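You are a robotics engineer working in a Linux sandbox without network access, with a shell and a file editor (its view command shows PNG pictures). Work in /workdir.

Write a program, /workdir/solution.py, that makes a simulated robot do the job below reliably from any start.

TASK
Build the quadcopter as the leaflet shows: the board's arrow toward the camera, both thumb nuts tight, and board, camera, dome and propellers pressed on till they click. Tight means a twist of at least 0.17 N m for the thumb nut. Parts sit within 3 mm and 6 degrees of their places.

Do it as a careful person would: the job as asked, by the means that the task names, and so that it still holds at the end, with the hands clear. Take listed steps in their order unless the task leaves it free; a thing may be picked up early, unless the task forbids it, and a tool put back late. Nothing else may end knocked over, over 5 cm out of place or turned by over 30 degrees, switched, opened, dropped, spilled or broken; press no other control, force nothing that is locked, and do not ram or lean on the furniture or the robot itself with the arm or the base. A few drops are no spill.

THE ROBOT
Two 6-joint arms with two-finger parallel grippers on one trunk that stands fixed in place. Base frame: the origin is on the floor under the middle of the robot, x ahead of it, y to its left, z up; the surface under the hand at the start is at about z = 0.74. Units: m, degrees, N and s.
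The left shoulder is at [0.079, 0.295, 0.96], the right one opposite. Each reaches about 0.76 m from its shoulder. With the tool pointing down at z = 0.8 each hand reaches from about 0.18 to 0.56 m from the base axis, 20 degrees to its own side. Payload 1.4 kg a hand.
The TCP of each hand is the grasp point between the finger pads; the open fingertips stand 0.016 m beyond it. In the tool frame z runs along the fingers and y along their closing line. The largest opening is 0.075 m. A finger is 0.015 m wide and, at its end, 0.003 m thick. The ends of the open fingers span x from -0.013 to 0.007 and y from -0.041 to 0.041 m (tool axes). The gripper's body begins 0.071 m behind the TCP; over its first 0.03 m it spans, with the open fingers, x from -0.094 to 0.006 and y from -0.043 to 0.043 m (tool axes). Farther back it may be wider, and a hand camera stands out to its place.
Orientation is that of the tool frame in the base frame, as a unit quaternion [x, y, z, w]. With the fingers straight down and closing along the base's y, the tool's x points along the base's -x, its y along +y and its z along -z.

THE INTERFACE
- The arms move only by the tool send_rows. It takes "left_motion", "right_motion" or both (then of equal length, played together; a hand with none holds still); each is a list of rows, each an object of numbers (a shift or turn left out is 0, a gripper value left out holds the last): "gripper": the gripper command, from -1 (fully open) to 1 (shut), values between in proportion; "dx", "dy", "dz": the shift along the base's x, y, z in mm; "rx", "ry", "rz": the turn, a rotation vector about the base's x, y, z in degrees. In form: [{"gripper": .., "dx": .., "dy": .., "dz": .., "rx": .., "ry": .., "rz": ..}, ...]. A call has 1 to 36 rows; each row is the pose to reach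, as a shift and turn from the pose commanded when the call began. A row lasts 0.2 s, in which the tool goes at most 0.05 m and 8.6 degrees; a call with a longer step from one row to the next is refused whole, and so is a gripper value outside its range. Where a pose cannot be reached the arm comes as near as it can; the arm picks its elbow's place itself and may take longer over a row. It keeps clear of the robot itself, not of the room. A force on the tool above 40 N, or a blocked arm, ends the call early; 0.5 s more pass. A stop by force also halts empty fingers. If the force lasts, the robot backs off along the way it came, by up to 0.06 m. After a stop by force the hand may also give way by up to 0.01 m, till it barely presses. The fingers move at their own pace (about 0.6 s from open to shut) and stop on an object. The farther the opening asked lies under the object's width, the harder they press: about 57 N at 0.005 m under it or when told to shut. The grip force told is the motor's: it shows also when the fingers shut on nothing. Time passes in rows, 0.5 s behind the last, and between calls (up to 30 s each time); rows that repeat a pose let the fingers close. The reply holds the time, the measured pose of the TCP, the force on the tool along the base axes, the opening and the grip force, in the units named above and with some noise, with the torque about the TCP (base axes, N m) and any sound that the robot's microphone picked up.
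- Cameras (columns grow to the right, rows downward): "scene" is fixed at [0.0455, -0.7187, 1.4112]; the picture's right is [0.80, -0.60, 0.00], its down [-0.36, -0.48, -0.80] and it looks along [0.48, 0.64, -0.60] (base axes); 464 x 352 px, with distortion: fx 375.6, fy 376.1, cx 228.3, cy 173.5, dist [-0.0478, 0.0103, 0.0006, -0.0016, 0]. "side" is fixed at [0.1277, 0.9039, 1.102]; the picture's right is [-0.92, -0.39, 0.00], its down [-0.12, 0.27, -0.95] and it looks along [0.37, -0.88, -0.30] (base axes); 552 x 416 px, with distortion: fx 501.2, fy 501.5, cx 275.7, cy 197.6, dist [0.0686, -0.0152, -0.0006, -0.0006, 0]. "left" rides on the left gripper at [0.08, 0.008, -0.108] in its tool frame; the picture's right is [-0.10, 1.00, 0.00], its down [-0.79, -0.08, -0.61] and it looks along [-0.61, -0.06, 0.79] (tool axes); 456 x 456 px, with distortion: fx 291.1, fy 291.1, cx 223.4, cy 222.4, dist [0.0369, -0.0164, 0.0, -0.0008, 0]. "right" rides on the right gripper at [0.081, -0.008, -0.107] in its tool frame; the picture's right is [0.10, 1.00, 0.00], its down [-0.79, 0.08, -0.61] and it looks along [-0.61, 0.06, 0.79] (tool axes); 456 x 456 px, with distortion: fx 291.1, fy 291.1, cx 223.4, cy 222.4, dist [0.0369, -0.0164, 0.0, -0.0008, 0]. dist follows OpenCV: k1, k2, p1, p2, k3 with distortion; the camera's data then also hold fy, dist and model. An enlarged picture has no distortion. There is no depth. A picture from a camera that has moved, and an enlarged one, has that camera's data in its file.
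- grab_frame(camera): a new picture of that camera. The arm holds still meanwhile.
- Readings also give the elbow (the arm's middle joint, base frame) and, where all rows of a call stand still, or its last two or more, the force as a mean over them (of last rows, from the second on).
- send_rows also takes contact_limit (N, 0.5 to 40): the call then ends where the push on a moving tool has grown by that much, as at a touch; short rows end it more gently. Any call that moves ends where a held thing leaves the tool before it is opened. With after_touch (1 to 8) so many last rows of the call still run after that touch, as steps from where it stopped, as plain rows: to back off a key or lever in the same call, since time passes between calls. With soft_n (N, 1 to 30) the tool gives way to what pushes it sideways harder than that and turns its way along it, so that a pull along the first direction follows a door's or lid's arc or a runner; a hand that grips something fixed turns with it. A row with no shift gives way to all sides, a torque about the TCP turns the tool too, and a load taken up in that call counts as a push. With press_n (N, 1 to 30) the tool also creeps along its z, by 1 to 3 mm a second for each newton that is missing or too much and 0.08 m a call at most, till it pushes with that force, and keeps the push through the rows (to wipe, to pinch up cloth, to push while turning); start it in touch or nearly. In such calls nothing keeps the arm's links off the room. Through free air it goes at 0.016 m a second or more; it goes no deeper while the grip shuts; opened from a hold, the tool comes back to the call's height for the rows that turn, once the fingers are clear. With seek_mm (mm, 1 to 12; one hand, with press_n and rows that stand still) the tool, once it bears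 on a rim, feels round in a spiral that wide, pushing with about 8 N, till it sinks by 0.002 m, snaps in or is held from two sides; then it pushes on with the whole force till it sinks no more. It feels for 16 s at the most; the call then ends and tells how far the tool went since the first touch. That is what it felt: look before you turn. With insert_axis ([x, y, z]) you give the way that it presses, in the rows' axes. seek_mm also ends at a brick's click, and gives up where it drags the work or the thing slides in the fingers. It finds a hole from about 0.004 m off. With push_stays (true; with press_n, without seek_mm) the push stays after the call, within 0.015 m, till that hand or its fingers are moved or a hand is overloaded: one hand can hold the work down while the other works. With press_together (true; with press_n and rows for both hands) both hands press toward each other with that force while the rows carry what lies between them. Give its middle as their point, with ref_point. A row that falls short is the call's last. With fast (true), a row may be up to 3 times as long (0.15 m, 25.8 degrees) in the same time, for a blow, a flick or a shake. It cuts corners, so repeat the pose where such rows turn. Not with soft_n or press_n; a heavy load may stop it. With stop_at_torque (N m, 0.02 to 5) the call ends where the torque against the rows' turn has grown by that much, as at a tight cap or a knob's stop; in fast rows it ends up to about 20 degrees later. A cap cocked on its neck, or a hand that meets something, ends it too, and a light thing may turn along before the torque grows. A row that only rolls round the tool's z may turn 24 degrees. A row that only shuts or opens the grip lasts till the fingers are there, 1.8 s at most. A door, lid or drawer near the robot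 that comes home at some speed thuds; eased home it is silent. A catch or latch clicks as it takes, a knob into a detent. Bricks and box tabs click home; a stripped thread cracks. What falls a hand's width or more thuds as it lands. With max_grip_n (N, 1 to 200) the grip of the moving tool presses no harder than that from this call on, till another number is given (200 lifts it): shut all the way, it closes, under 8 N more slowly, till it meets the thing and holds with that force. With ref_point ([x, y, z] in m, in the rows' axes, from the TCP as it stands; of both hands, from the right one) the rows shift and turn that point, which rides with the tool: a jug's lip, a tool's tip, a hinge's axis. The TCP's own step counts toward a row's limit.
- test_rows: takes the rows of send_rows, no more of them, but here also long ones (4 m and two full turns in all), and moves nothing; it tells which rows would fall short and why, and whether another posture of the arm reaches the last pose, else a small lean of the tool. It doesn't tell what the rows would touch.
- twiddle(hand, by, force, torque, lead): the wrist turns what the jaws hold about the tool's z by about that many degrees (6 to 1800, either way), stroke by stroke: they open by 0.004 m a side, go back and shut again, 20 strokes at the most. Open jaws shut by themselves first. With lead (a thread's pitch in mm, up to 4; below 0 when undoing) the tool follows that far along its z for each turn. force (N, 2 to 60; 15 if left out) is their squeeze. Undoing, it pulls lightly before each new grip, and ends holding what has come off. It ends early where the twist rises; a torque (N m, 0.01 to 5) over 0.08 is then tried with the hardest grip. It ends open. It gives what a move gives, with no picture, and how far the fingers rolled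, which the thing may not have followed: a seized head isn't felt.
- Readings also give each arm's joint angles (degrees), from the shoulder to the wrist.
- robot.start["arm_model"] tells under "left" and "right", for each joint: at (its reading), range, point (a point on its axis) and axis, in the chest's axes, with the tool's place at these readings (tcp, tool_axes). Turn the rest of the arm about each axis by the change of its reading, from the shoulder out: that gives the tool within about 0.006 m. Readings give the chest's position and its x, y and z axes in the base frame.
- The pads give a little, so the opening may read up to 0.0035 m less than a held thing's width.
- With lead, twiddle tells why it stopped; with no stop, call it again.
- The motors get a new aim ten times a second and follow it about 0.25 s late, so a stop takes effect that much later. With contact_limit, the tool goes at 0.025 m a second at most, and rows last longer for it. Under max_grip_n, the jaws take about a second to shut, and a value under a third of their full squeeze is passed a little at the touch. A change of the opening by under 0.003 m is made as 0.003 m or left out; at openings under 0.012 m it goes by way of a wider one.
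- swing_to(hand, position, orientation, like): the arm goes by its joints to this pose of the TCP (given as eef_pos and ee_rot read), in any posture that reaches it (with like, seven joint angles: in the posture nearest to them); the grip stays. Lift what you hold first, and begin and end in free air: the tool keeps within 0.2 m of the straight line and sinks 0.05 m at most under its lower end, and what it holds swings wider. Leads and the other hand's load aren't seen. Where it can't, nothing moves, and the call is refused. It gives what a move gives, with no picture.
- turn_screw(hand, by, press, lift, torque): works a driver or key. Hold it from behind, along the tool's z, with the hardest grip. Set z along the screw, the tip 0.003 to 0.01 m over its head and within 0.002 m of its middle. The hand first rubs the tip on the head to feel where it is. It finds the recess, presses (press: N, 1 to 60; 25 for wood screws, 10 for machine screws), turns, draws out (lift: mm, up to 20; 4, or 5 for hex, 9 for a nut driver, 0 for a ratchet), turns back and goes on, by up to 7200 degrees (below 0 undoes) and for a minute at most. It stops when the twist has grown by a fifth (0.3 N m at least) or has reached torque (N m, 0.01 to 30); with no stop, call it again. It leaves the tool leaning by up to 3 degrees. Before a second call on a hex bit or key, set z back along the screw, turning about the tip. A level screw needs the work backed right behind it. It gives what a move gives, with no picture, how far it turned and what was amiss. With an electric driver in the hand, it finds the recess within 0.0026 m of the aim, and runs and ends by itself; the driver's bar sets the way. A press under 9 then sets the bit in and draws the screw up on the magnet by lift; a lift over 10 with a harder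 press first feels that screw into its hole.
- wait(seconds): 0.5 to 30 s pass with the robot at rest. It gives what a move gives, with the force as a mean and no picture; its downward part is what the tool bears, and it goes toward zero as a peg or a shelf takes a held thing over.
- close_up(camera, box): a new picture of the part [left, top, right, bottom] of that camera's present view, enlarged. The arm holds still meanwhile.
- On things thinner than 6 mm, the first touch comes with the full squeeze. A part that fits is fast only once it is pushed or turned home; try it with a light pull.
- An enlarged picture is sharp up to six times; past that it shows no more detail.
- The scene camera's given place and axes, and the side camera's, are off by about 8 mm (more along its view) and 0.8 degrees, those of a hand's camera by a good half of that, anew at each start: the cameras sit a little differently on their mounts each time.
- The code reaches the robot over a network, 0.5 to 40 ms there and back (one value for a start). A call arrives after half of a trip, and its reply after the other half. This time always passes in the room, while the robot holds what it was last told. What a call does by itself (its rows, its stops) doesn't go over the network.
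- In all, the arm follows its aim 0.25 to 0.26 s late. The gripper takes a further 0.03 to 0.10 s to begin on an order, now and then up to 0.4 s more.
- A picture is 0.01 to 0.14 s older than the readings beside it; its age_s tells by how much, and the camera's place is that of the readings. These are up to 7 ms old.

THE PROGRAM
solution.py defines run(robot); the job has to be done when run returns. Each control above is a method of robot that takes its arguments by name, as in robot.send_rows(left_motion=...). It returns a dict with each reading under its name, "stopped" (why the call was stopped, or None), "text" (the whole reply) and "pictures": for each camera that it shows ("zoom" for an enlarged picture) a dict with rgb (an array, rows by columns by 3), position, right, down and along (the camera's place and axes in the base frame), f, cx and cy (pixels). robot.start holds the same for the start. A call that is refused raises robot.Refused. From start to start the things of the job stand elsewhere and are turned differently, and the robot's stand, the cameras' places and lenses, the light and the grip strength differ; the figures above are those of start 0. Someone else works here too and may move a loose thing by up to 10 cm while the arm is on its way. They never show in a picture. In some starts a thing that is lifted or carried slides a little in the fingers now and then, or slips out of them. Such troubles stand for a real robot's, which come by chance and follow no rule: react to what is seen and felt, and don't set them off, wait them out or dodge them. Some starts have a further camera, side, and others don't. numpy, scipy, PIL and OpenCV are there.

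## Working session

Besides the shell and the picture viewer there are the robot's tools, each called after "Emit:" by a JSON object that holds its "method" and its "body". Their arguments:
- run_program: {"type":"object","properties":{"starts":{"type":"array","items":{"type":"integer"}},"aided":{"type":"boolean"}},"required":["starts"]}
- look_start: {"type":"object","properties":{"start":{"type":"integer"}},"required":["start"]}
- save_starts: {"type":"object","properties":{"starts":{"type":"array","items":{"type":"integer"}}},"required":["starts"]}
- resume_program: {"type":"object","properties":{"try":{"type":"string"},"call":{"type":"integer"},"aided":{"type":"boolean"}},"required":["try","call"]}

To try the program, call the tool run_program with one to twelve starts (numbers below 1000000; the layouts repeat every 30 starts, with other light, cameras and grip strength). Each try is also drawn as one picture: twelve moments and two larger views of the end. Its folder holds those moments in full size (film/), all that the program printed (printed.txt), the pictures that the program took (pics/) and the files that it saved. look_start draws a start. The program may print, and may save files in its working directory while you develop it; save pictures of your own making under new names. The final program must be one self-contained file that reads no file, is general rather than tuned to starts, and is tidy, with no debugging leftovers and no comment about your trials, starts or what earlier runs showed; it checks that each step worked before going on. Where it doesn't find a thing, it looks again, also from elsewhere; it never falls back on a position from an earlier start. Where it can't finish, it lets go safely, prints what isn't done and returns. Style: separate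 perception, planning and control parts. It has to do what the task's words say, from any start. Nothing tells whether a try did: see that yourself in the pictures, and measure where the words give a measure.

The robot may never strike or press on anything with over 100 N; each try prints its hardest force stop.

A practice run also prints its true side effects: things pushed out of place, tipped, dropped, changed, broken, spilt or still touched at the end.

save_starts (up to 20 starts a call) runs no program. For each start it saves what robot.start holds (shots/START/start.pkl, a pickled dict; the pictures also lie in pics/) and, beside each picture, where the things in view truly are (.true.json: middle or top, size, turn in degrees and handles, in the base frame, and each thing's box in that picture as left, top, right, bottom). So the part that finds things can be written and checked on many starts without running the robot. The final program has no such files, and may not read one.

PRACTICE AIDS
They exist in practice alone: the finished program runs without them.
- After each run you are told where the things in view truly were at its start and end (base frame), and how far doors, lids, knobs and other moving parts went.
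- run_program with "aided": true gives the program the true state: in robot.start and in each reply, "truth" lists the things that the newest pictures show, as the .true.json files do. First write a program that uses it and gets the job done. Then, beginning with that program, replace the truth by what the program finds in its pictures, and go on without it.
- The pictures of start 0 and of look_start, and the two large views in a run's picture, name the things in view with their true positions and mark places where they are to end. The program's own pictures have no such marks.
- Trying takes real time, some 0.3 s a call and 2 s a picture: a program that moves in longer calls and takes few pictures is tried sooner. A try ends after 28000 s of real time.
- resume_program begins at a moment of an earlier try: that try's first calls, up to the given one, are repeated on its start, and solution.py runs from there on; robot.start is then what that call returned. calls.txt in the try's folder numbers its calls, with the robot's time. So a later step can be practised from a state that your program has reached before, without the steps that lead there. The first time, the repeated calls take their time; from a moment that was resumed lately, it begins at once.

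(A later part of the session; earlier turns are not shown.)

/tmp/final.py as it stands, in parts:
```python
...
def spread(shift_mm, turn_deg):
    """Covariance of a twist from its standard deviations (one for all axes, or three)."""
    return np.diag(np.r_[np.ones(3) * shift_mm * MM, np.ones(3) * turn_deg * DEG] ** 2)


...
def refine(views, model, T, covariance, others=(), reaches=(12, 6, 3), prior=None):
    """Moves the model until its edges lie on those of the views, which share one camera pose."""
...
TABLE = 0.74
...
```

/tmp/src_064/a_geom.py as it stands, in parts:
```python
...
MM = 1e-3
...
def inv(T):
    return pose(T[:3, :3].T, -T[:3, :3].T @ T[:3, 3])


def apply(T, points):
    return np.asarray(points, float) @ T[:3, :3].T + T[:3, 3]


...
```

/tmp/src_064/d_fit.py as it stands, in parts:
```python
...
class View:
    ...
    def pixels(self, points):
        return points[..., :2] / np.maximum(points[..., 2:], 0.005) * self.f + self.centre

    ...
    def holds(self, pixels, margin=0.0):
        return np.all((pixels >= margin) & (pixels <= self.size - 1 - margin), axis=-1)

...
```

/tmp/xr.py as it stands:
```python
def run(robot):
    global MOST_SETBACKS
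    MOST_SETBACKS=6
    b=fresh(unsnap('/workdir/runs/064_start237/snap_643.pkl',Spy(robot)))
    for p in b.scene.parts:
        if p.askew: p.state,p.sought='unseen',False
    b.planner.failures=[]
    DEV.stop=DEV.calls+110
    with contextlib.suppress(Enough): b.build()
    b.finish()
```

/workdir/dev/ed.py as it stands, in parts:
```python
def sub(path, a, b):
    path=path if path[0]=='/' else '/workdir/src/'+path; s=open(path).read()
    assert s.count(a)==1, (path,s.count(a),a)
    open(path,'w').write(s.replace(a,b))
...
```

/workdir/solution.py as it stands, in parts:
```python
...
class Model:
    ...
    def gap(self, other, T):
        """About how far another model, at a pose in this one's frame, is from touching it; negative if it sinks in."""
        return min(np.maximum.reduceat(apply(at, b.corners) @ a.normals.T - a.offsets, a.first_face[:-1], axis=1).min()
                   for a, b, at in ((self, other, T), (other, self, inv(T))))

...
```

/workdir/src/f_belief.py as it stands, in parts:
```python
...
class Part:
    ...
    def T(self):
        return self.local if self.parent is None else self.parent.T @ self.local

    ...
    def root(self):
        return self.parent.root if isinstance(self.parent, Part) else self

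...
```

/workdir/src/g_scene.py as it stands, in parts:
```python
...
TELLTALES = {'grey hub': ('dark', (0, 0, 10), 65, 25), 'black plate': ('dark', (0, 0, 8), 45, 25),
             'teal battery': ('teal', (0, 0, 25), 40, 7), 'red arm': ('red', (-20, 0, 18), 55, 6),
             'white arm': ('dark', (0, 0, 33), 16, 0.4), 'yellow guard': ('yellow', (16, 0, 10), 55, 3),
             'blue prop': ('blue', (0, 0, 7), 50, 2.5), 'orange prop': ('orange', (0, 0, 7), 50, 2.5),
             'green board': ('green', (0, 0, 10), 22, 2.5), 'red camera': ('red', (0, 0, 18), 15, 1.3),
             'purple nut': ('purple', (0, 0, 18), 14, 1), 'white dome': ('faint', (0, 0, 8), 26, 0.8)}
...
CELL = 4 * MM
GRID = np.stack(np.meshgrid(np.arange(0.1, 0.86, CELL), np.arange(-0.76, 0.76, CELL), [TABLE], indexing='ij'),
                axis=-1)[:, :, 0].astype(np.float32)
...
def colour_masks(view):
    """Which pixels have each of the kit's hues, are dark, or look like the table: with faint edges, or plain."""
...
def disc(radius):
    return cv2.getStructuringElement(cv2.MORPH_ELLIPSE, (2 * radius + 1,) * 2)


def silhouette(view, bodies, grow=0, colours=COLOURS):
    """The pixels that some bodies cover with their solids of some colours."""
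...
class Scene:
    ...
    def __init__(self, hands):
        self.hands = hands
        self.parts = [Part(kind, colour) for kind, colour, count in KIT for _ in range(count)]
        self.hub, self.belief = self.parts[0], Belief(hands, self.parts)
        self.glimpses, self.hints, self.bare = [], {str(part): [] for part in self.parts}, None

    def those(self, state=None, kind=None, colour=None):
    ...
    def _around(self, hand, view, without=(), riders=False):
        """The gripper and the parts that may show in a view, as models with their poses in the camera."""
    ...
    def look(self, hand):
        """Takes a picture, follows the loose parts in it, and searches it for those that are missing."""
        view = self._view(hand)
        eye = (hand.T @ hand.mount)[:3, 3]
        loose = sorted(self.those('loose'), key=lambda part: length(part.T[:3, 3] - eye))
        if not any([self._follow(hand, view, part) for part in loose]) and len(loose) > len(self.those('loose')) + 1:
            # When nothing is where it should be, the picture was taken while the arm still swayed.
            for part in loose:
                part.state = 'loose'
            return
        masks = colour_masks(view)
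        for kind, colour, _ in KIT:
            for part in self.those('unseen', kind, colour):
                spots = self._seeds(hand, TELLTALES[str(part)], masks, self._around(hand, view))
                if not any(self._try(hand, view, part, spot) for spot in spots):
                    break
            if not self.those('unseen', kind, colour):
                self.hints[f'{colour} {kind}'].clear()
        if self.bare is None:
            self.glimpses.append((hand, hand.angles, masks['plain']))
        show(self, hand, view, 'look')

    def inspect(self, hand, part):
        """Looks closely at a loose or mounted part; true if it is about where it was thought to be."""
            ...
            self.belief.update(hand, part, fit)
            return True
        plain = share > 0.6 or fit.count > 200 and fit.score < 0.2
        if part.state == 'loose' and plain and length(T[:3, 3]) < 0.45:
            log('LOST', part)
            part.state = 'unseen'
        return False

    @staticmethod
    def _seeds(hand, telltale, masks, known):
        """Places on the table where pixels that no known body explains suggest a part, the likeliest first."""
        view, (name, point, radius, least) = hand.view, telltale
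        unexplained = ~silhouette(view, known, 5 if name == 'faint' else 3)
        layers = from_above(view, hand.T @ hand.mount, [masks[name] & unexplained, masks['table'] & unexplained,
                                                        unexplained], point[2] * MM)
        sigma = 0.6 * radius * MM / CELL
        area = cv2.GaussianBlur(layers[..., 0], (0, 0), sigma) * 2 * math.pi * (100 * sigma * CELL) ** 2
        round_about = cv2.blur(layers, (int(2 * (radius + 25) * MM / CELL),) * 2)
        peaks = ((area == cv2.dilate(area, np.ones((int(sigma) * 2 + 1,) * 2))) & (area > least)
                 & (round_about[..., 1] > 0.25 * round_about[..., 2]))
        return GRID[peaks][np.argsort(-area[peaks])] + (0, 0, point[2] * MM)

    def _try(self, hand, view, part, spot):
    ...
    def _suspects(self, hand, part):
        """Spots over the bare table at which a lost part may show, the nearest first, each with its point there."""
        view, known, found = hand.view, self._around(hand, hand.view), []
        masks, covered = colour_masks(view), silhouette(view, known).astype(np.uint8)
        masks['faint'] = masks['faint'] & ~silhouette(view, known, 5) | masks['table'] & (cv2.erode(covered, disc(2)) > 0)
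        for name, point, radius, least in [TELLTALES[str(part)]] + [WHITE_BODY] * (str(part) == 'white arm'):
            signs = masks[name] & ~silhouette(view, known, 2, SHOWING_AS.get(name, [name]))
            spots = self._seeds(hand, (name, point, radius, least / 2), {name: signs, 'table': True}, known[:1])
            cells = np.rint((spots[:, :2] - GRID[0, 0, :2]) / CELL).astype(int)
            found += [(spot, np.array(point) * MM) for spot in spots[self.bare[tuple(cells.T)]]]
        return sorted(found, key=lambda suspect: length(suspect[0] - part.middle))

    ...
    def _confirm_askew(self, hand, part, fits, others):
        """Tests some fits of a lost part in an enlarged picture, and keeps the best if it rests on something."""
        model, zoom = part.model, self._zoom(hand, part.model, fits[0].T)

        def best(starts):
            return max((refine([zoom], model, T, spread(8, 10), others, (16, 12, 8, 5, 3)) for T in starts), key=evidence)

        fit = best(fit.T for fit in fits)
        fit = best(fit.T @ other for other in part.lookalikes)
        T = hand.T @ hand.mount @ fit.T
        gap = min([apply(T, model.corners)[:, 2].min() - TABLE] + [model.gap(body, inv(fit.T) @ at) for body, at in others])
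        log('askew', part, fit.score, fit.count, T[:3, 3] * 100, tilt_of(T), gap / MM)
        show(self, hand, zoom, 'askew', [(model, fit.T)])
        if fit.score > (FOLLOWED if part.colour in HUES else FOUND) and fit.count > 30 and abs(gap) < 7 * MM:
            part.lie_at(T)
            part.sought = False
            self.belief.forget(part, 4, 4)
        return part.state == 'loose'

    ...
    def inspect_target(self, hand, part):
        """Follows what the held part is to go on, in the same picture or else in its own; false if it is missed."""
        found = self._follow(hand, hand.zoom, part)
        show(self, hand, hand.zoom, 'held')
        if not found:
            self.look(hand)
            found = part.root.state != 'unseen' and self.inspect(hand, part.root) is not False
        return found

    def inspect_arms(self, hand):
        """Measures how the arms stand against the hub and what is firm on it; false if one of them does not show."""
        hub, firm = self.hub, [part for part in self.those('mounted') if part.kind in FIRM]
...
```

```bash
cd /workdir; cat src/f_belief.py; cat /tmp/t6.py; cat dev/final.py
```

```text
# ======================================================================================
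# Perception: what is believed about the parts and the arms
# ======================================================================================

SOLIDS = {'hub': hub_solids, 'camera': camera_solids, 'board': board_solids, 'arm': arm_solids, 'plate': plate_solids,
          'nut': nut_solids, 'guard': guard_solids, 'prop': prop_solids, 'battery': battery_solids, 'dome': dome_solids}
KIT = [('hub', 'grey', 1), ('plate', 'black', 1), ('battery', 'teal', 1), ('arm', 'red', 2), ('arm', 'white', 2),
       ('guard', 'yellow', 4), ('prop', 'blue', 2), ('prop', 'orange', 2), ('board', 'green', 1), ('camera', 'red', 1),
       ('nut', 'purple', 2), ('dome', 'white', 1)]
# The turn after which a part looks the same again; 0 for round ones.
PERIODS = {'plate': 180, 'battery': 180, 'prop': 180, 'nut': 0, 'dome': 0}


def lies_of(model, period):
    """The ways in which a model may lie at z = 0: upright, on a side that does not leave it too high, upside down."""
    sides = {0: [rx(90)], 180: [rx(90), ry(90)]}.get(period, [rx(90), rx(-90), ry(90), ry(-90)])
    turns = [np.eye(3), *[R for R in sides if np.ptp(model.corners @ R[2]) < 0.045], rx(180)]
    return [pose(R, (0, 0, -(model.corners @ R[2]).min())) for R in turns]


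def lookalikes_of(model):
    """The quarter and half turns about a model's axis, at half its height, that leave its size much the same."""
    size = np.ptp(model.corners, axis=0)
    centre, turns = np.array([0, 0, size[2] / 2]), Rotation.create_group('O').as_matrix()
    return [pose(R, centre - R @ centre) for R in sorted(turns, key=lambda R: -np.trace(R))
            if np.abs(np.abs(R) @ size - size).max() < 8 * MM]


class Part:
    """A piece of the kit. It is 'unseen', 'loose' on the table, 'held' by a hand, or 'mounted' on another part."""

    def __init__(self, kind, colour):
        self.kind, self.colour, self.period = kind, colour, PERIODS.get(kind, 360)
        self.model = Model(SOLIDS[kind](colour))
        self.lies, self.lookalikes = lies_of(self.model, self.period), lookalikes_of(self.model)
        self.state, self.parent, self.local = 'unseen', None, None
        self.sought = self.dropped = False

    def __str__(self):
        return f'{self.colour} {self.kind}'

    @property
    def T(self):
        return self.local if self.parent is None else self.parent.T @ self.local

    @property
    def middle(self):
        return apply(self.T, (self.model.corners.min(axis=0) + self.model.corners.max(axis=0)) / 2)

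    @property
    def root(self):
        return self.parent.root if isinstance(self.parent, Part) else self

    @property
    def askew(self):
        """Whether it is loose, but does not stand upright on the table."""
        return self.state == 'loose' and (tilt_of(self.local) > 1 or self.local[2, 3] > TABLE + 1 * MM)

    @property
    def fallen(self):
        return self.state == 'loose' and tilt_of(self.local) > 20

    @property
    def up(self):
        """The way along which fingers come clear of it: the vertical, turned to run along its own faces."""
        vertical = self.T[2, :3]
        kept = np.arange(3) == np.argmax(np.abs(vertical))
        return self.T[:3, :3] @ unit(vertical * (kept if self.period or kept[2] else (1, 1, 0)))

    def lie_at(self, T):
        """Notes where it lies loose; if that is nearly upright on the table, it is taken to be so exactly."""
        upright = tilt_of(T) < 5 and T[2, 3] < TABLE + 5 * MM
        self.state, self.parent, self.local = 'loose', None, place(*T[:2, 3], TABLE, yaw_of(T)) if upright else T

    def rides_on(self, other):
        return self.parent is other or (isinstance(self.parent, Part) and self.parent.rides_on(other))


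class Belief:
    """A Kalman filter over both arms' errors and over each part's shift and turn on what carries it.

    A part that lies askew has more freedom than that, and is simply taken to be where it was last seen.
    """

    def __init__(self, hands, parts):
        sizes = [len(Gauge.DOUBT)] * len(hands) + [3] * len(parts)
        ends = np.cumsum(sizes)
        self.span = {thing: np.arange(end - size, end) for thing, size, end in zip([*hands, *parts], sizes, ends)}
        self.P = np.diag(np.r_[np.tile(Gauge.DOUBT, len(hands)), np.zeros(3 * len(parts))] ** 2)
        self.last = {hand: hand.angles for hand in hands}

    def forget(self, part, shift_mm, turn_deg):
        """Drops what is known of a part's place, but for the given doubt."""
        self.P[self.span[part], :] = self.P[:, self.span[part]] = 0
        self.doubt(part, shift_mm, turn_deg)

    def doubt(self, part, shift_mm, turn_deg):
        span = self.span[part]
        self.P[span, span] += np.array([shift_mm * MM, shift_mm * MM, turn_deg * DEG]) ** 2

    def note_move(self, hand):
        """Lets the passing part of an arm's error fade as its joints move."""
        travel = length(hand.angles - self.last[hand])
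        if travel > 0.05:
            kept, play = 0.85 * math.exp(-travel / 20), self.span[hand][Gauge.PLAY]
            hand.gauge.error[Gauge.PLAY] *= kept
            self.P[play, :] *= kept
            self.P[:, play] *= kept
            self.P[play, play] += (1 - kept ** 2) * Gauge.DOUBT[Gauge.PLAY] ** 2
            self.P[self.span[hand], self.span[hand]] += (0.01 * Gauge.DOUBT) ** 2 * min(1.0, travel / 30)
            self.last[hand] = hand.angles

    def _slopes(self, hand, part):
        """A part's pose in a hand's camera, and its twist there for each entry of the state."""
        tool, arm = hand.gauge.truly(hand.angles)
        T, slopes, link = part.T, np.zeros((6, len(self.P))), part
        slopes[:, self.span[hand]] = -adjoint(inv(T) @ tool) @ arm
        while link is not None:
            slopes[:, self.span[link]] = adjoint(inv(T) @ link.T @ pose(link.local[:3, :3].T))[:, [0, 1, 5]]
            link = link.parent
        return inv(tool @ hand.mount) @ T, slopes

    def expect(self, hand, part):
        """Where a hand's camera should see a part, and the covariance of that."""
        T, slopes = self._slopes(hand, part)
        return T, slopes @ self.P @ slopes.T + (spread(2, 3) if part.askew else spread(0.3, 0.3))

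    def _weigh(self, hand, part, fit):
        T, slopes = self._slopes(hand, part)
        covariance = np.linalg.inv(fit.information + np.linalg.inv(spread(100, 60)))
        miss = twist_of(inv(T) @ fit.T) + covariance @ fit.pull
        noise = 4 * covariance + spread(0.25, (0.4, 0.4, 0.3 if part.period else 180))
        return miss, slopes, slopes @ self.P @ slopes.T + noise + spread(2, 3) * part.askew

    def surprise(self, hand, part, fit):
        """The squared Mahalanobis distance of a fit from what was expected."""
        miss, _, total = self._weigh(hand, part, fit)
        return float(miss @ np.linalg.solve(total, miss))

    def update(self, hand, part, fit):
        if part.askew:
            part.lie_at(hand.T @ hand.mount @ fit.T)
            self.forget(part, 2, 3)
            return
        miss, slopes, total = self._weigh(hand, part, fit)
        total = total * max(1.0, miss @ np.linalg.solve(total, miss) / 12)
        gain = np.linalg.solve(total, slopes @ self.P).T
        step, shrink = gain @ miss, gain @ slopes @ self.P
        self.P -= (shrink + shrink.T) / 2
        for thing, span in self.span.items():
            if not isinstance(thing, Part):
                thing.gauge.error += step[span]
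            elif thing.state in ('loose', 'mounted'):
                dx, dy, yaw = step[span]
                thing.local = pose(turn([0, 0, yaw]) @ thing.local[:3, :3], thing.local[:3, 3] + (dx, dy, 0))
exec(open('/workdir/dev/askew.py').read().split("def bench")[0])
import io
ims=[]
for run,s in [('064_start229',162),('064_start263',868),('064_start238',1219),('064_start235',1209),('064_start238',1467)]:
    pm=picmap(run); f=Fake(pm); f.real=False
    for c in [c for c in pm if c>s and 'zoom' not in pm[c]][:4]:
        b=load(run,s); sc=b.scene; h=[h for h in b.hands if h.name in os.path.basename(pm[c])][0]; hub=sc.hub
        for g in b.hands: g.robot=f; g.held=None; g.opening=WIDE; g.read=g.linkage.frames(g.gauge.joints(station(g,0)))[0]
        f.p,f.c=pic(pm[c]),c; h.read=camera_pose(f.p)@inv(h.told_mount); h.swaying=False
        v=sc._view(h); T=sc.belief.expect(h,hub)[0]; share=colour_match(v,hub.model,T,sc._around(h,v,[hub],riders=True))[1]
        if share<.65: continue
        hub.state='unseen'; m=colour_masks(v); sp=sc._seeds(h,TELLTALES['grey hub'],m,sc._around(h,v))
        im=overlay(v,[],1,False); im[m['dark']]//=2; im[m['dark'],0]=160
        for q in v.pixels(apply(inv(h.T@h.mount),sp)).astype(int): cv2.circle(im,tuple(q),6,(0,0,255),-1)
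        cv2.circle(im,tuple(v.pixels(T[:3,3]).astype(int)),4,(0,255,0),-1)
        im=cv2.resize(im,(256,256),interpolation=cv2.INTER_AREA); cv2.putText(im,f'{run[-3:]} {c}',(3,14),0,.5,(0,255,255)); ims.append(im)
while len(ims)%6: ims.append(0*ims[0])
cv2.imwrite('/workdir/v/a.png',np.vstack([np.hstack(ims[k:k+6]) for k in range(0,len(ims),6)]))
"""Builds the tidy solution (no dev hooks) and lints it. usage: final.py [out]"""
import glob,re,sys,ast,builtins,collections
out=sys.argv[1] if len(sys.argv)>1 else '/tmp/final.py'
text='\n\n\n'.join(open(f).read().strip('\n') for f in sorted(glob.glob('/workdir/src/*.py')))+'\n'
text=''.join(l for l in text.splitlines(True) if not re.match(r'\s+(log|show|checkpoint)\(',l))
text=re.sub(r"(# =+\n)\n(class |def )",r"\1\n\n\2",text)
open(out,'w').write(text); tree=ast.parse(text); L=text.split('\n'); print(len(L),'lines')
for i,l in enumerate(L,1):
    if len(l)>120 or l!=l.rstrip(): print('LONG',i,len(l),l.strip()[:70])
loads=collections.Counter(); stores=set()
for n in ast.walk(tree):
    if isinstance(n,ast.Name): (loads.update([n.id]) if isinstance(n.ctx,ast.Load) else stores.add(n.id))
    elif isinstance(n,ast.Attribute): (loads.update([n.attr]) if isinstance(n.ctx,ast.Load) else stores.add('.'+n.attr))
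    elif isinstance(n,(ast.FunctionDef,ast.ClassDef)): stores.add(n.name)
    elif isinstance(n,ast.arg): stores.add(n.arg)
    elif isinstance(n,ast.alias): stores.add((n.asname or n.name).split('.')[0])
    elif isinstance(n,ast.ExceptHandler) and n.name: stores.add(n.name)
print('unused',sorted(s for s in stores if not loads[s.lstrip('.')] and not s.startswith('_')))
print('undefined',sorted({n.id for n in ast.walk(tree) if isinstance(n,ast.Name) and n.id not in stores and not hasattr(builtins,n.id)}))
for f in ast.walk(tree):
    if isinstance(f,ast.FunctionDef):
        ld={n.id for n in ast.walk(f) if isinstance(n,ast.Name) and isinstance(n.ctx,ast.Load)}
        st={n.id for n in ast.walk(f) if isinstance(n,ast.Name) and isinstance(n.ctx,ast.Store)}|{a.arg for a in f.args.args}
        if st-ld-{'_','self','cls'}: print('unused local',f.name,st-ld-{'_','self','cls'})
```

```bash
cd /workdir; cat dev/ed.py; grep -n "bare" src/*.py | grep -v g_scene; cat /tmp/t5.py; sed -n 1,40p dev/askew.py; cat dev/lose.sh
```

```text
def sub(path, a, b):
    path=path if path[0]=='/' else '/workdir/src/'+path; s=open(path).read()
    assert s.count(a)==1, (path,s.count(a),a)
    open(path,'w').write(s.replace(a,b))
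def cut(path, a, b, new):
    """replace from the start of a up to (not including) b"""
    path=path if path[0]=='/' else '/workdir/src/'+path; s=open(path).read()
    assert s.count(a)==1, (path,s.count(a),a)
    i=s.index(a); j=s.index(b,i+1) if b else len(s)
    open(path,'w').write(s[:i]+new+s[j:])
src/h_plan.py:326:        # Wherever the table is not known to be bare, a thing may stand on it.
src/h_plan.py:328:        self.unknown.heights[~scene.bare] = TABLE + 0.13
src/h_plan.py:537:        """The share of some circles (mm) round the motors that is not over the bare table with the hub at a site."""
exec(open('/workdir/dev/askew.py').read().split("def bench")[0])
import io
for run,s in [('064_start229',162),('064_start243',380),('064_start263',868),('064_start237',639),('064_start264',625),('064_start238',1219),('064_start235',1209),('064_start238',1467),('064_start235',1518)]:
    pm=picmap(run); f=Fake(pm); f.real=False; out=[]
    for c in [c for c in pm if c>s and 'zoom' not in pm[c]][:4]:
        b=load(run,s); sc=b.scene; h=[h for h in b.hands if h.name in os.path.basename(pm[c])][0]; hub=sc.hub
        for g in b.hands: g.robot=f; g.held=None; g.opening=WIDE; g.read=g.linkage.frames(g.gauge.joints(station(g,0)))[0]
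        f.p,f.c=pic(pm[c]),c; h.read=camera_pose(f.p)@inv(h.told_mount); h.swaying=False
        DEV.f=io.StringIO()
        v=sc._view(h); T=sc.belief.expect(h,hub)[0]; share=colour_match(v,hub.model,T,sc._around(h,v,[hub],riders=True))[1]
        if share<.65: continue
        T0=hub.T; hub.state='unseen'; t=time.time(); sc.look(h)
        tr=[' '.join(np.array(l.split())[[-4,-3,-1]]) if ' try ' in l else 't'+l.split()[-1] if ' trial ' in l else 'z'+l.split()[5] for l in DEV.f.getvalue().split('\n') if 'grey hub' in l and (' try ' in l or ' trial ' in l or 'confirm' in l)]
        out.append(('ok' if hub.state=='loose' and length((hub.T-T0)[:3,3])<.006 and abs(yaw_of(inv(T0)@hub.T))<4 else 'WRONG' if hub.state=='loose' else 'miss')+f'{tr}')
    print(run[-3:],len(sc.those('mounted')),*out)
"""offline bench for find_askew on stored pictures"""
exec(open('/workdir/dev/lib.py').read())
class Fake:
    Refused=KeyError
    def __init__(s,pm): s.pm=pm
    def wait(s,**k): raise KeyError
    def grab_frame(s,camera): return {'pictures':{camera:s.p}}
    def close_up(s,camera,box):
        l,t,r,b=box; k=456/(r-l)
        v=View(s.p,(1,1,1)); im=cv2.resize(v.rgb[t:b,l:r],(456,456),interpolation=cv2.INTER_CUBIC)
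        z=dict(s.p,rgb=im,f=v.f*k,cx=(v.centre[0]-l+.5)*k-.5,cy=(v.centre[1]-t+.5)*k-.5,dist=0)
        for c in (s.c+1,s.c+2):
            if c in s.pm and 'zoom' in s.pm[c] and s.real:
                q=pic(s.pm[c]); w=View(q,(1,1,1))
                if np.allclose(q['position'],s.p['position'],atol=1e-3) and w.holds(w.pixels(np.r_[v.rays(np.array([(l+r)/2,(t+b)/2])),1.]),150): z=q; print('   (real zoom)'); break
        return {'pictures':{'zoom':z}}
def bench(run,call,name,n=3,at=None,real=True):
    b=load(run,call); sc=b.scene; pm=picmap(run); f=Fake(pm); f.real=real; ims=[]
    p=min((q for q in sc.parts if str(q)==name),key=lambda q:0 if at is None else length(q.T[:2,3]-at))
    for c in [c for c in pm if c>call and 'zoom' not in pm[c]][:n]:
        f.p,f.c=pic(pm[c]),c; h=[h for h in b.hands if h.name in os.path.basename(pm[c])][0]
        for g in b.hands: g.robot=f; g.held=None; g.opening=WIDE; g.read=g.linkage.frames(g.gauge.joints(station(g,0)))[0]
        h.read=camera_pose(f.p)@inv(h.told_mount); h.swaying=False
        if p.state=='held': p.local=place(*(at if at is not None else h.T[:2,3]),TABLE); p.parent=None
        elif at is not None: p.local=place(*at,TABLE)
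        p.state='unseen'; p.dropped=True; DEV.calls=c
        v=sc._view(h); t=time.time(); sc.find_askew(h,p); print('>>',run,c,p.state,p.T[:3,3]*100,round(tilt_of(p.T)),f'{time.time()-t:.1f}s')
        items=[(p.model,inv(h.T@h.mount)@p.T)] if p.state=='loose' else []
        im=overlay(v,items+[],2)
        if items:
            q=(911-2*v.pixels(apply(inv(h.T@h.mount),p.middle))).astype(int).clip(128,912-128); im=im[q[1]-128:q[1]+128,q[0]-128:q[0]+128]
        im=cv2.resize(im,(256,256),interpolation=cv2.INTER_AREA); cv2.putText(im,f'{run[-3:]} {c}',(3,14),0,.5,(0,0,255)); ims.append(im)
    return ims
CASES=[('064_start230',129,'red camera',3,(.31,-.04)),('064_start237',639,'black plate',3,(.39,-.04)),('064_start238',1467,'teal battery',3,(.35,0)),
('064_start243',380,'green board',3,(.36,.02)),('064_start261',1722,'white dome',3,(.49,.30)),('064_start235',1518,'white dome',9,(.445,.018)),('064_start232',565,'red camera',3,(.37,.02)),('064_start229',162,'red camera',3,(.31,-.06))]
if __name__=='__main__':
    ims=[]
    for k in (map(int,sys.argv[1:]) if sys.argv[1:] else range(len(CASES))): ims+=bench(*CASES[k][:4],np.array(CASES[k][4]))
    while len(ims)%6: ims.append(0*ims[0])
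    cv2.imwrite('/workdir/v/askew.png',np.vstack([np.hstack(ims[k:k+6]) for k in range(0,len(ims),6)]))
#!/bin/bash
# lose.sh TRY CALL [max setbacks] [calls more] -> resumes from a snapshot with the dropped parts to be searched anew
cat > /tmp/xr.py <<PY
def run(robot):
    global MOST_SETBACKS
    MOST_SETBACKS=${3:-6}
    b=fresh(unsnap('/workdir/runs/$1/snap_$2.pkl',Spy(robot)))
    for p in b.scene.parts:
        if p.askew: p.state,p.sought='unseen',False
    b.planner.failures=[]
    DEV.stop=DEV.calls+${4:-100000}
    with contextlib.suppress(Enough): b.build()
    b.finish()
PY
/workdir/dev/mk.sh dev/hooks.py dev/xl.py /tmp/xr.py
```

```bash
cd /workdir; cp -r src /tmp/src_066; cat > /tmp/e1.py <<'EOF'
exec(open('/workdir/dev/ed.py').read())
g='g_scene.py'
sub(g,"""        self.glimpses, self.hints, self.bare = [], {str(part): [] for part in self.parts}, None
""","""        self.glimpses, self.hints = [], {str(part): [] for part in self.parts}
        self.bare = np.zeros(GRID.shape[:2], bool)
""")
sub(g,"""                spots = self._seeds(hand, TELLTALES[str(part)], masks, self._around(hand, view))
                if not any(""","""                spots = list(self._seeds(hand, TELLTALES[str(part)], masks, self._around(hand, view)))
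                if part is self.hub and part.local is not None and self._shows(hand, part.T[:3, 3]):
                    spots.append(apply(part.T, np.array(TELLTALES[str(part)][1]) * MM))
                if not any(""")
sub(g,"""        if self.bare is None:
            self.glimpses""","""        if not self.bare.any():
            self.glimpses""")
sub(g,"""    @staticmethod
    def _seeds(hand, telltale, masks, known):""","""    @staticmethod
    def _shows(hand, spot):
        \"\"\"Whether a spot lies within a hand's last view.\"\"\"
        seen = apply(inv(hand.T @ hand.mount), spot)
        return seen[2] > 0.05 and hand.view.holds(hand.view.pixels(seen))

    def _seeds(self, hand, telltale, masks, known):""")
sub(g,"""                 & (round_about[..., 1] > 0.25 * round_about[..., 2]))""","""                 & (self.bare | (round_about[..., 1] > 0.25 * round_about[..., 2])))""")
sub(g,"""{name: signs, 'table': True}, known[:1])
            cells = np.rint((spots[:, :2] - GRID[0, 0, :2]) / CELL).astype(int)
            found += [(spot, np.array(point) * MM) for spot in spots[self.bare[tuple(cells.T)]]]
""","""{name: signs, 'table': False}, known[:1])
            found += [(spot, np.array(point) * MM) for spot in spots]
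""")
sub(g,"""            found = part.root.state != 'unseen' and self.inspect(hand, part.root) is not False
        return found
""","""            found = part.root.state != 'unseen' and self.inspect(hand, part.root) is not False
        if not found:
            part.root.state = 'unseen'
        return found
""")
EOF
python3 /tmp/e1.py; grep -n "def holds" -A6 src/d_fit.py; grep -n "def pixels" -A12 src/d_fit.py; grep -n "def load" -A22 dev/lib.py; cat dev/xl.py; grep -n "def fresh" -A25 dev/hooks.py
```

```text
31:    def holds(self, pixels, margin=0.0):
32-        return np.all((pixels >= margin) & (pixels <= self.size - 1 - margin), axis=-1)
33-
34-    def smooth(self, sigma):
35-        if sigma not in self._smooth:
36-            self._smooth[sigma] = cv2.GaussianBlur(self.features, (0, 0), sigma)
37-        return self._smooth[sigma]
25:    def pixels(self, points):
26-        return points[..., :2] / np.maximum(points[..., 2:], 0.005) * self.f + self.centre
27-
28-    def rays(self, pixels):
29-        return (np.asarray(pixels, float) - self.centre) / self.f
30-
31-    def holds(self, pixels, margin=0.0):
32-        return np.all((pixels >= margin) & (pixels <= self.size - 1 - margin), axis=-1)
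33-
34-    def smooth(self, sigma):
35-        if sigma not in self._smooth:
36-            self._smooth[sigma] = cv2.GaussianBlur(self.features, (0, 0), sigma)
37-        return self._smooth[sigma]
28:def load(run,call=None):
29-    d=glob.glob(f'/workdir/runs/{run}')[0]
30-    cs=sorted(int(f.split('_')[-1][:-4]) for f in glob.glob(d+'/snap_*.pkl'))
31-    c=cs[0] if call is None else max(x for x in cs if x<=call)
32-    return fresh(unsnap(f'{d}/snap_{c}.pkl',None))
33-def picmap(run):
34-    """call number -> picture dict"""
35-    d=glob.glob(f'/workdir/runs/{run}')[0]
36-    cs=[int(l.split()[0]) for l in open(d+'/calls.txt') if l.split()[-1] in('grab_frame','close_up')]
37-    fs=sorted((f for f in glob.glob(d+'/pics/*.json') if not os.path.basename(f).startswith('000') and 'true' not in f),key=lambda f:int(os.path.basename(f).split('_')[0]))
38-    if len(cs)!=len(fs): print('count differs',len(cs),len(fs))
39-    return dict(zip(cs,fs))
40-def pic(f): return dict(json.load(open(f)),rgb=cv2.imread(f[:-4]+'png')[:,:,::-1].copy())
def fresh(b):
    for p in b.scene.parts: p.model=Model(SOLIDS[p.kind](p.colour)); p.lies=lies_of(p.model,p.period)
    b.planner.grips={p.kind:Grips.of_loose(p,upright_holds(p.kind),np.eye(4)) for p in {p.kind:p for p in b.scene.parts}.values()}
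    if not hasattr(b,'steps'): b.steps=leaflet(b.scene.hub)
    for st in b.steps:
        for s in st: s.entry,s.rest=np.array(FITS[s.kind])*MM
    for h in b.hands:
        for k,v in dict(clicked=False,pressing=False,balks=0,width=None,zoom=None,swaying=False).items():
            if not hasattr(h,k): setattr(h,k,v)
    for p in b.scene.parts:
        if not hasattr(p,'sought'): p.sought=False
        if not hasattr(p,'dropped'): p.dropped=False
        p.lookalikes=lookalikes_of(p.model)
    if not isinstance(getattr(b.scene,'hints',None),dict): b.scene.hints={str(p):[] for p in b.scene.parts}
    if not hasattr(b.planner,'failures'): b.planner.failures=[]
    if not hasattr(b.scene,'bare'): b.scene.bare=b.planner.unknown.heights<TABLE
    if not hasattr(b,'running'): b.running={h:[0.08] for h in b.hands}
    if not hasattr(b,'checks'): b.checks=collections.Counter()
    b.arms=b.steps[2]
    return b
def side(robot,p,w=.16,cam='side'):
    pic=robot.start['pictures'].get(cam) or robot.grab_frame(camera=cam)['pictures'][cam]
    robot.start['pictures'][cam]=pic
    q=apply(inv(camera_pose(pic)),p); u=q[:2]/q[2]*pic['f']+(pic['cx'],pic['cy']); r=w/2*pic['f']/q[2]
    z=robot.close_up(camera=cam,box=[int(u[0]-r),int(u[1]-r*.7),int(u[0]+r),int(u[1]+r*.7)])['pictures']['zoom']
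    cv2.imwrite(f's{DEV.calls:04d}.jpg',z['rgb'][:,:,::-1])
def remap(b,d):
    """dev: rebuild the table map of an old snapshot from its survey pictures"""
    import glob,json
    fs=sorted(glob.glob(d+'/pics/*.json'))[:120]; js=[json.load(open(f)) for f in fs]; out=[]
    for hand,angles,vote in b.scene.glimpses[:40]:
        c=[(np.abs(hand.linkage.solve(camera_pose(p)@inv(hand.told_mount))-angles).max(),f,p) for f,p in zip(fs,js) if f.endswith(hand.name+'.json')]
        e,f,p=min(c,key=lambda x:x[0])
        if e<.3: out.append((hand,angles,colour_masks(View(dict(p,rgb=cv2.imread(f[:-4]+'png')[:,:,::-1]),hand.white))['plain']))
    b.scene.glimpses=out; b.scene.map_table(); site=b.planner.site; b.planner=Planner(b.scene); b.planner.site=site
```

```bash
cd /workdir; cat > /tmp/e2.py <<'EOF'
exec(open('/workdir/dev/ed.py').read())
g='g_scene.py'
sub(g,"""        if not found:
            part.root.state = 'unseen'
        return found
""","""        return found
""")
EOF
python3 /tmp/e2.py; time python3 /tmp/t5.py 2>&1 | tail -20
```

```text
229 0 miss['t0.83', '0.75 338.40 1.00', 'z0.56', 't0.19', 't0.81', '0.75 339.40 1.00', 'z0.56'] miss['t0.75', '0.71 348.40 0.98', 'z0.56'] miss['t0.83', '0.74 343.60 0.99', 'z0.57', 't0.82', '0.75 343.60 0.99', 'z0.57']
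243 1 miss['t0.76', '0.75 426.20 1.00', 'z0.51', 't0.76', '0.75 426.20 1.00', 'z0.51'] ok['t0.78', '0.80 426.60 1.00', 'z0.69'] miss['t0.79', '0.75 432.80 1.00', 'z0.58', 't0.82', '0.75 434.80 1.00', 'z0.58']
263 5 miss['t0.50', '0.69 349.00 0.65', 'z0.45', 't0.56', '0.70 342.40 0.65', 'z0.45'] miss['t0.47', '0.67 301.20 0.78', 'z0.39', 't0.57', '0.67 295.80 0.78', 'z0.39']
237 6 ok['t0.15', 't0.65', '0.71 864.00 1.00', 'z0.68'] ok['t0.11', 't0.67', '0.71 770.40 0.95', 'z0.67'] ok['t0.11', 't0.67', '0.71 775.40 0.95', 'z0.67'] ok['t0.11', 't0.68', '0.72 765.00 0.95', 'z0.68']
264 8 ok['t0.58', '0.80 841.20 0.98', 'z0.75'] ok['t0.57', '0.77 601.80 0.57', 'z0.70'] ok['t0.46', '0.75 541.60 0.49', 'z0.66']
238 11 ok['t0.28', 't0.31', '0.79 877.20 0.82', 'z0.76']
235 13 ok['t0.32', '0.79 1440.20 0.85', 'z0.77'] ok['t0.17', 't0.09', 't0.08', 't0.49', '0.73 1252.20 0.46', 'z0.71']
238 17 ok['t0.36', '0.75 1574.20 0.79', 'z0.75'] ok['t0.22', 't0.42', '0.78 1570.00 0.72', 'z0.78'] ok['t0.28', 't0.11', 't0.44', '0.72 1433.80 0.79', 'z0.71']
235 18 ok['t0.42', '0.72 1280.60 0.47', 'z0.70'] ok['t0.34', '0.81 1419.20 0.38', 'z0.81']
real	1m15.133s
user	1m16.699s
sys	0m2.362s
```

```bash
cd /workdir; dev/lose.sh 064_start237 643 6 160
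```

```text
(no output)
```

Emit:
{"method": "resume_program", "body": {"try": "064_start237", "call": 643}}

```text
start 237: the program ran to its end; ended at 740 s after 169 calls; force stops 0; side effects: none; picture: runs/067_start237/film.png
truly, at the start (base frame, m): quadcopter hub middle [0.45, -0.065, 0.773], turned -90.0 degrees; motor arm middle [0.275, -0.355, 0.765], turned -117.0 degrees; rotor guard middle [0.548, -0.31, 0.754], turned -93.0 degrees; motor arm middle [0.264, 0.159, 0.765], turned 112.0 degrees; rotor guard middle [0.515, 0.081, 0.754], turned -90.0 degrees; motor arm middle [0.388, 0.106, 0.765], turned -176.0 degrees; rotor guard middle [0.551, 0.281, 0.754], turned 90.0 degrees; motor arm middle [0.402, -0.323, 0.765], turned 135.0 degrees; rotor guard middle [0.641, -0.437, 0.754], turned 80.0 degrees; top plate middle [0.44, -0.2, 0.748], turned 0.0 degrees; flight battery middle [0.59, -0.093, 0.755], turned -81.0 degrees; kit propeller middle [0.386, -0.449, 0.748], turned -18.0 degrees; kit propeller middle [0.384, 0.221, 0.748], turned 60.0 degrees; kit propeller middle [0.687, 0.241, 0.748], turned 82.0 degrees; kit propeller middle [0.513, -0.447, 0.748], turned 86.0 degrees; control board middle [0.291, -0.168, 0.745], turned -112.0 degrees
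truly, at the end (base frame, m): quadcopter hub middle [0.403, -0.092, 0.773], turned -84.0 degrees; motor arm middle [0.349, -0.158, 0.766], turned -130.0 degrees; rotor guard middle [0.548, -0.31, 0.754], turned -93.0 degrees; motor arm middle [0.337, -0.038, 0.766], turned 140.0 degrees; rotor guard middle [0.564, 0.189, 0.754], turned -30.0 degrees; motor arm middle [0.457, -0.026, 0.766], turned 51.0 degrees; rotor guard middle [0.551, 0.281, 0.754], turned 90.0 degrees; motor arm middle [0.469, -0.145, 0.766], turned -38.0 degrees; rotor guard middle [0.641, -0.437, 0.754], turned 80.0 degrees; top plate middle [0.403, -0.092, 0.773], turned -84.0 degrees; flight battery middle [0.41, -0.306, 0.755], turned -90.0 degrees; kit propeller middle [0.386, -0.449, 0.748], turned -18.0 degrees; kit propeller middle [0.282, 0.303, 0.748], turned -21.0 degrees; kit propeller middle [0.687, 0.241, 0.748], turned 82.0 degrees; kit propeller middle [0.513, -0.447, 0.748], turned 86.0 degrees; control board middle [0.403, -0.092, 0.756], turned -84.0 degrees
Setback: there is no room for the black plate.
Not done: the purple nut.
Not done: the purple nut.
Not done: the yellow guard.
Not done: the yellow guard.
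Not done: the yellow guard.
Not done: the yellow guard.
Not done: the blue prop.
Not done: the orange prop.
Not done: the blue prop.
Not done: the orange prop.
Not done: the teal battery.
Not done: the white dome.
```

```bash
cd /workdir; python3 dev/final.py /workdir/solution.py
```

```text
2704 lines
LONG 1179 122 masks['faint'] = masks['faint'] & ~silhouette(view, known, 5) | masks[
LONG 1213 122 return max((refine([zoom], model, T, spread(8, 10), others, (16, 12, 8
LONG 1218 124 gap = min([apply(T, model.corners)[:, 2].min() - TABLE] + [model.gap(b
unused ['run']
undefined []
```

```bash
cd /workdir; cat > /tmp/e3.py <<'EOF'
exec(open('/workdir/dev/ed.py').read())
g='g_scene.py'
sub(g,"""        masks, covered = colour_masks(view), silhouette(view, known).astype(np.uint8)
        masks['faint'] = masks['faint'] & ~silhouette(view, known, 5) | masks['table'] & (cv2.erode(covered, disc(2)) > 0)
""","""        masks, covered = colour_masks(view), cv2.erode(silhouette(view, known).astype(np.uint8), disc(2)) > 0
        masks['faint'] = masks['faint'] & ~silhouette(view, known, 5) | masks['table'] & covered
""")
sub(g,"""            return max((refine([zoom], model, T, spread(8, 10), others, (16, 12, 8, 5, 3)) for T in starts), key=evidence)
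""","""            return max((refine([zoom], model, T, spread(8, 10), others, (16, 12, 8, 5, 3)) for T in starts),
                       key=evidence)
""")
sub(g,"""        gap = min([apply(T, model.corners)[:, 2].min() - TABLE] + [model.gap(body, inv(fit.T) @ at) for body, at in others])
""","""        gap = min([apply(T, model.corners)[:, 2].min() - TABLE]
                  + [model.gap(body, inv(fit.T) @ at) for body, at in others])
""")
EOF
python3 /tmp/e3.py; python3 dev/final.py /workdir/solution.py; cp solution.py /tmp/solution_068.py; rm -rf /tmp/src_068; cp -r src /tmp/src_068; grep -n "open(\|pickle\|log(\|show(" solution.py
```

```text
2706 lines
unused ['run']
undefined []
```

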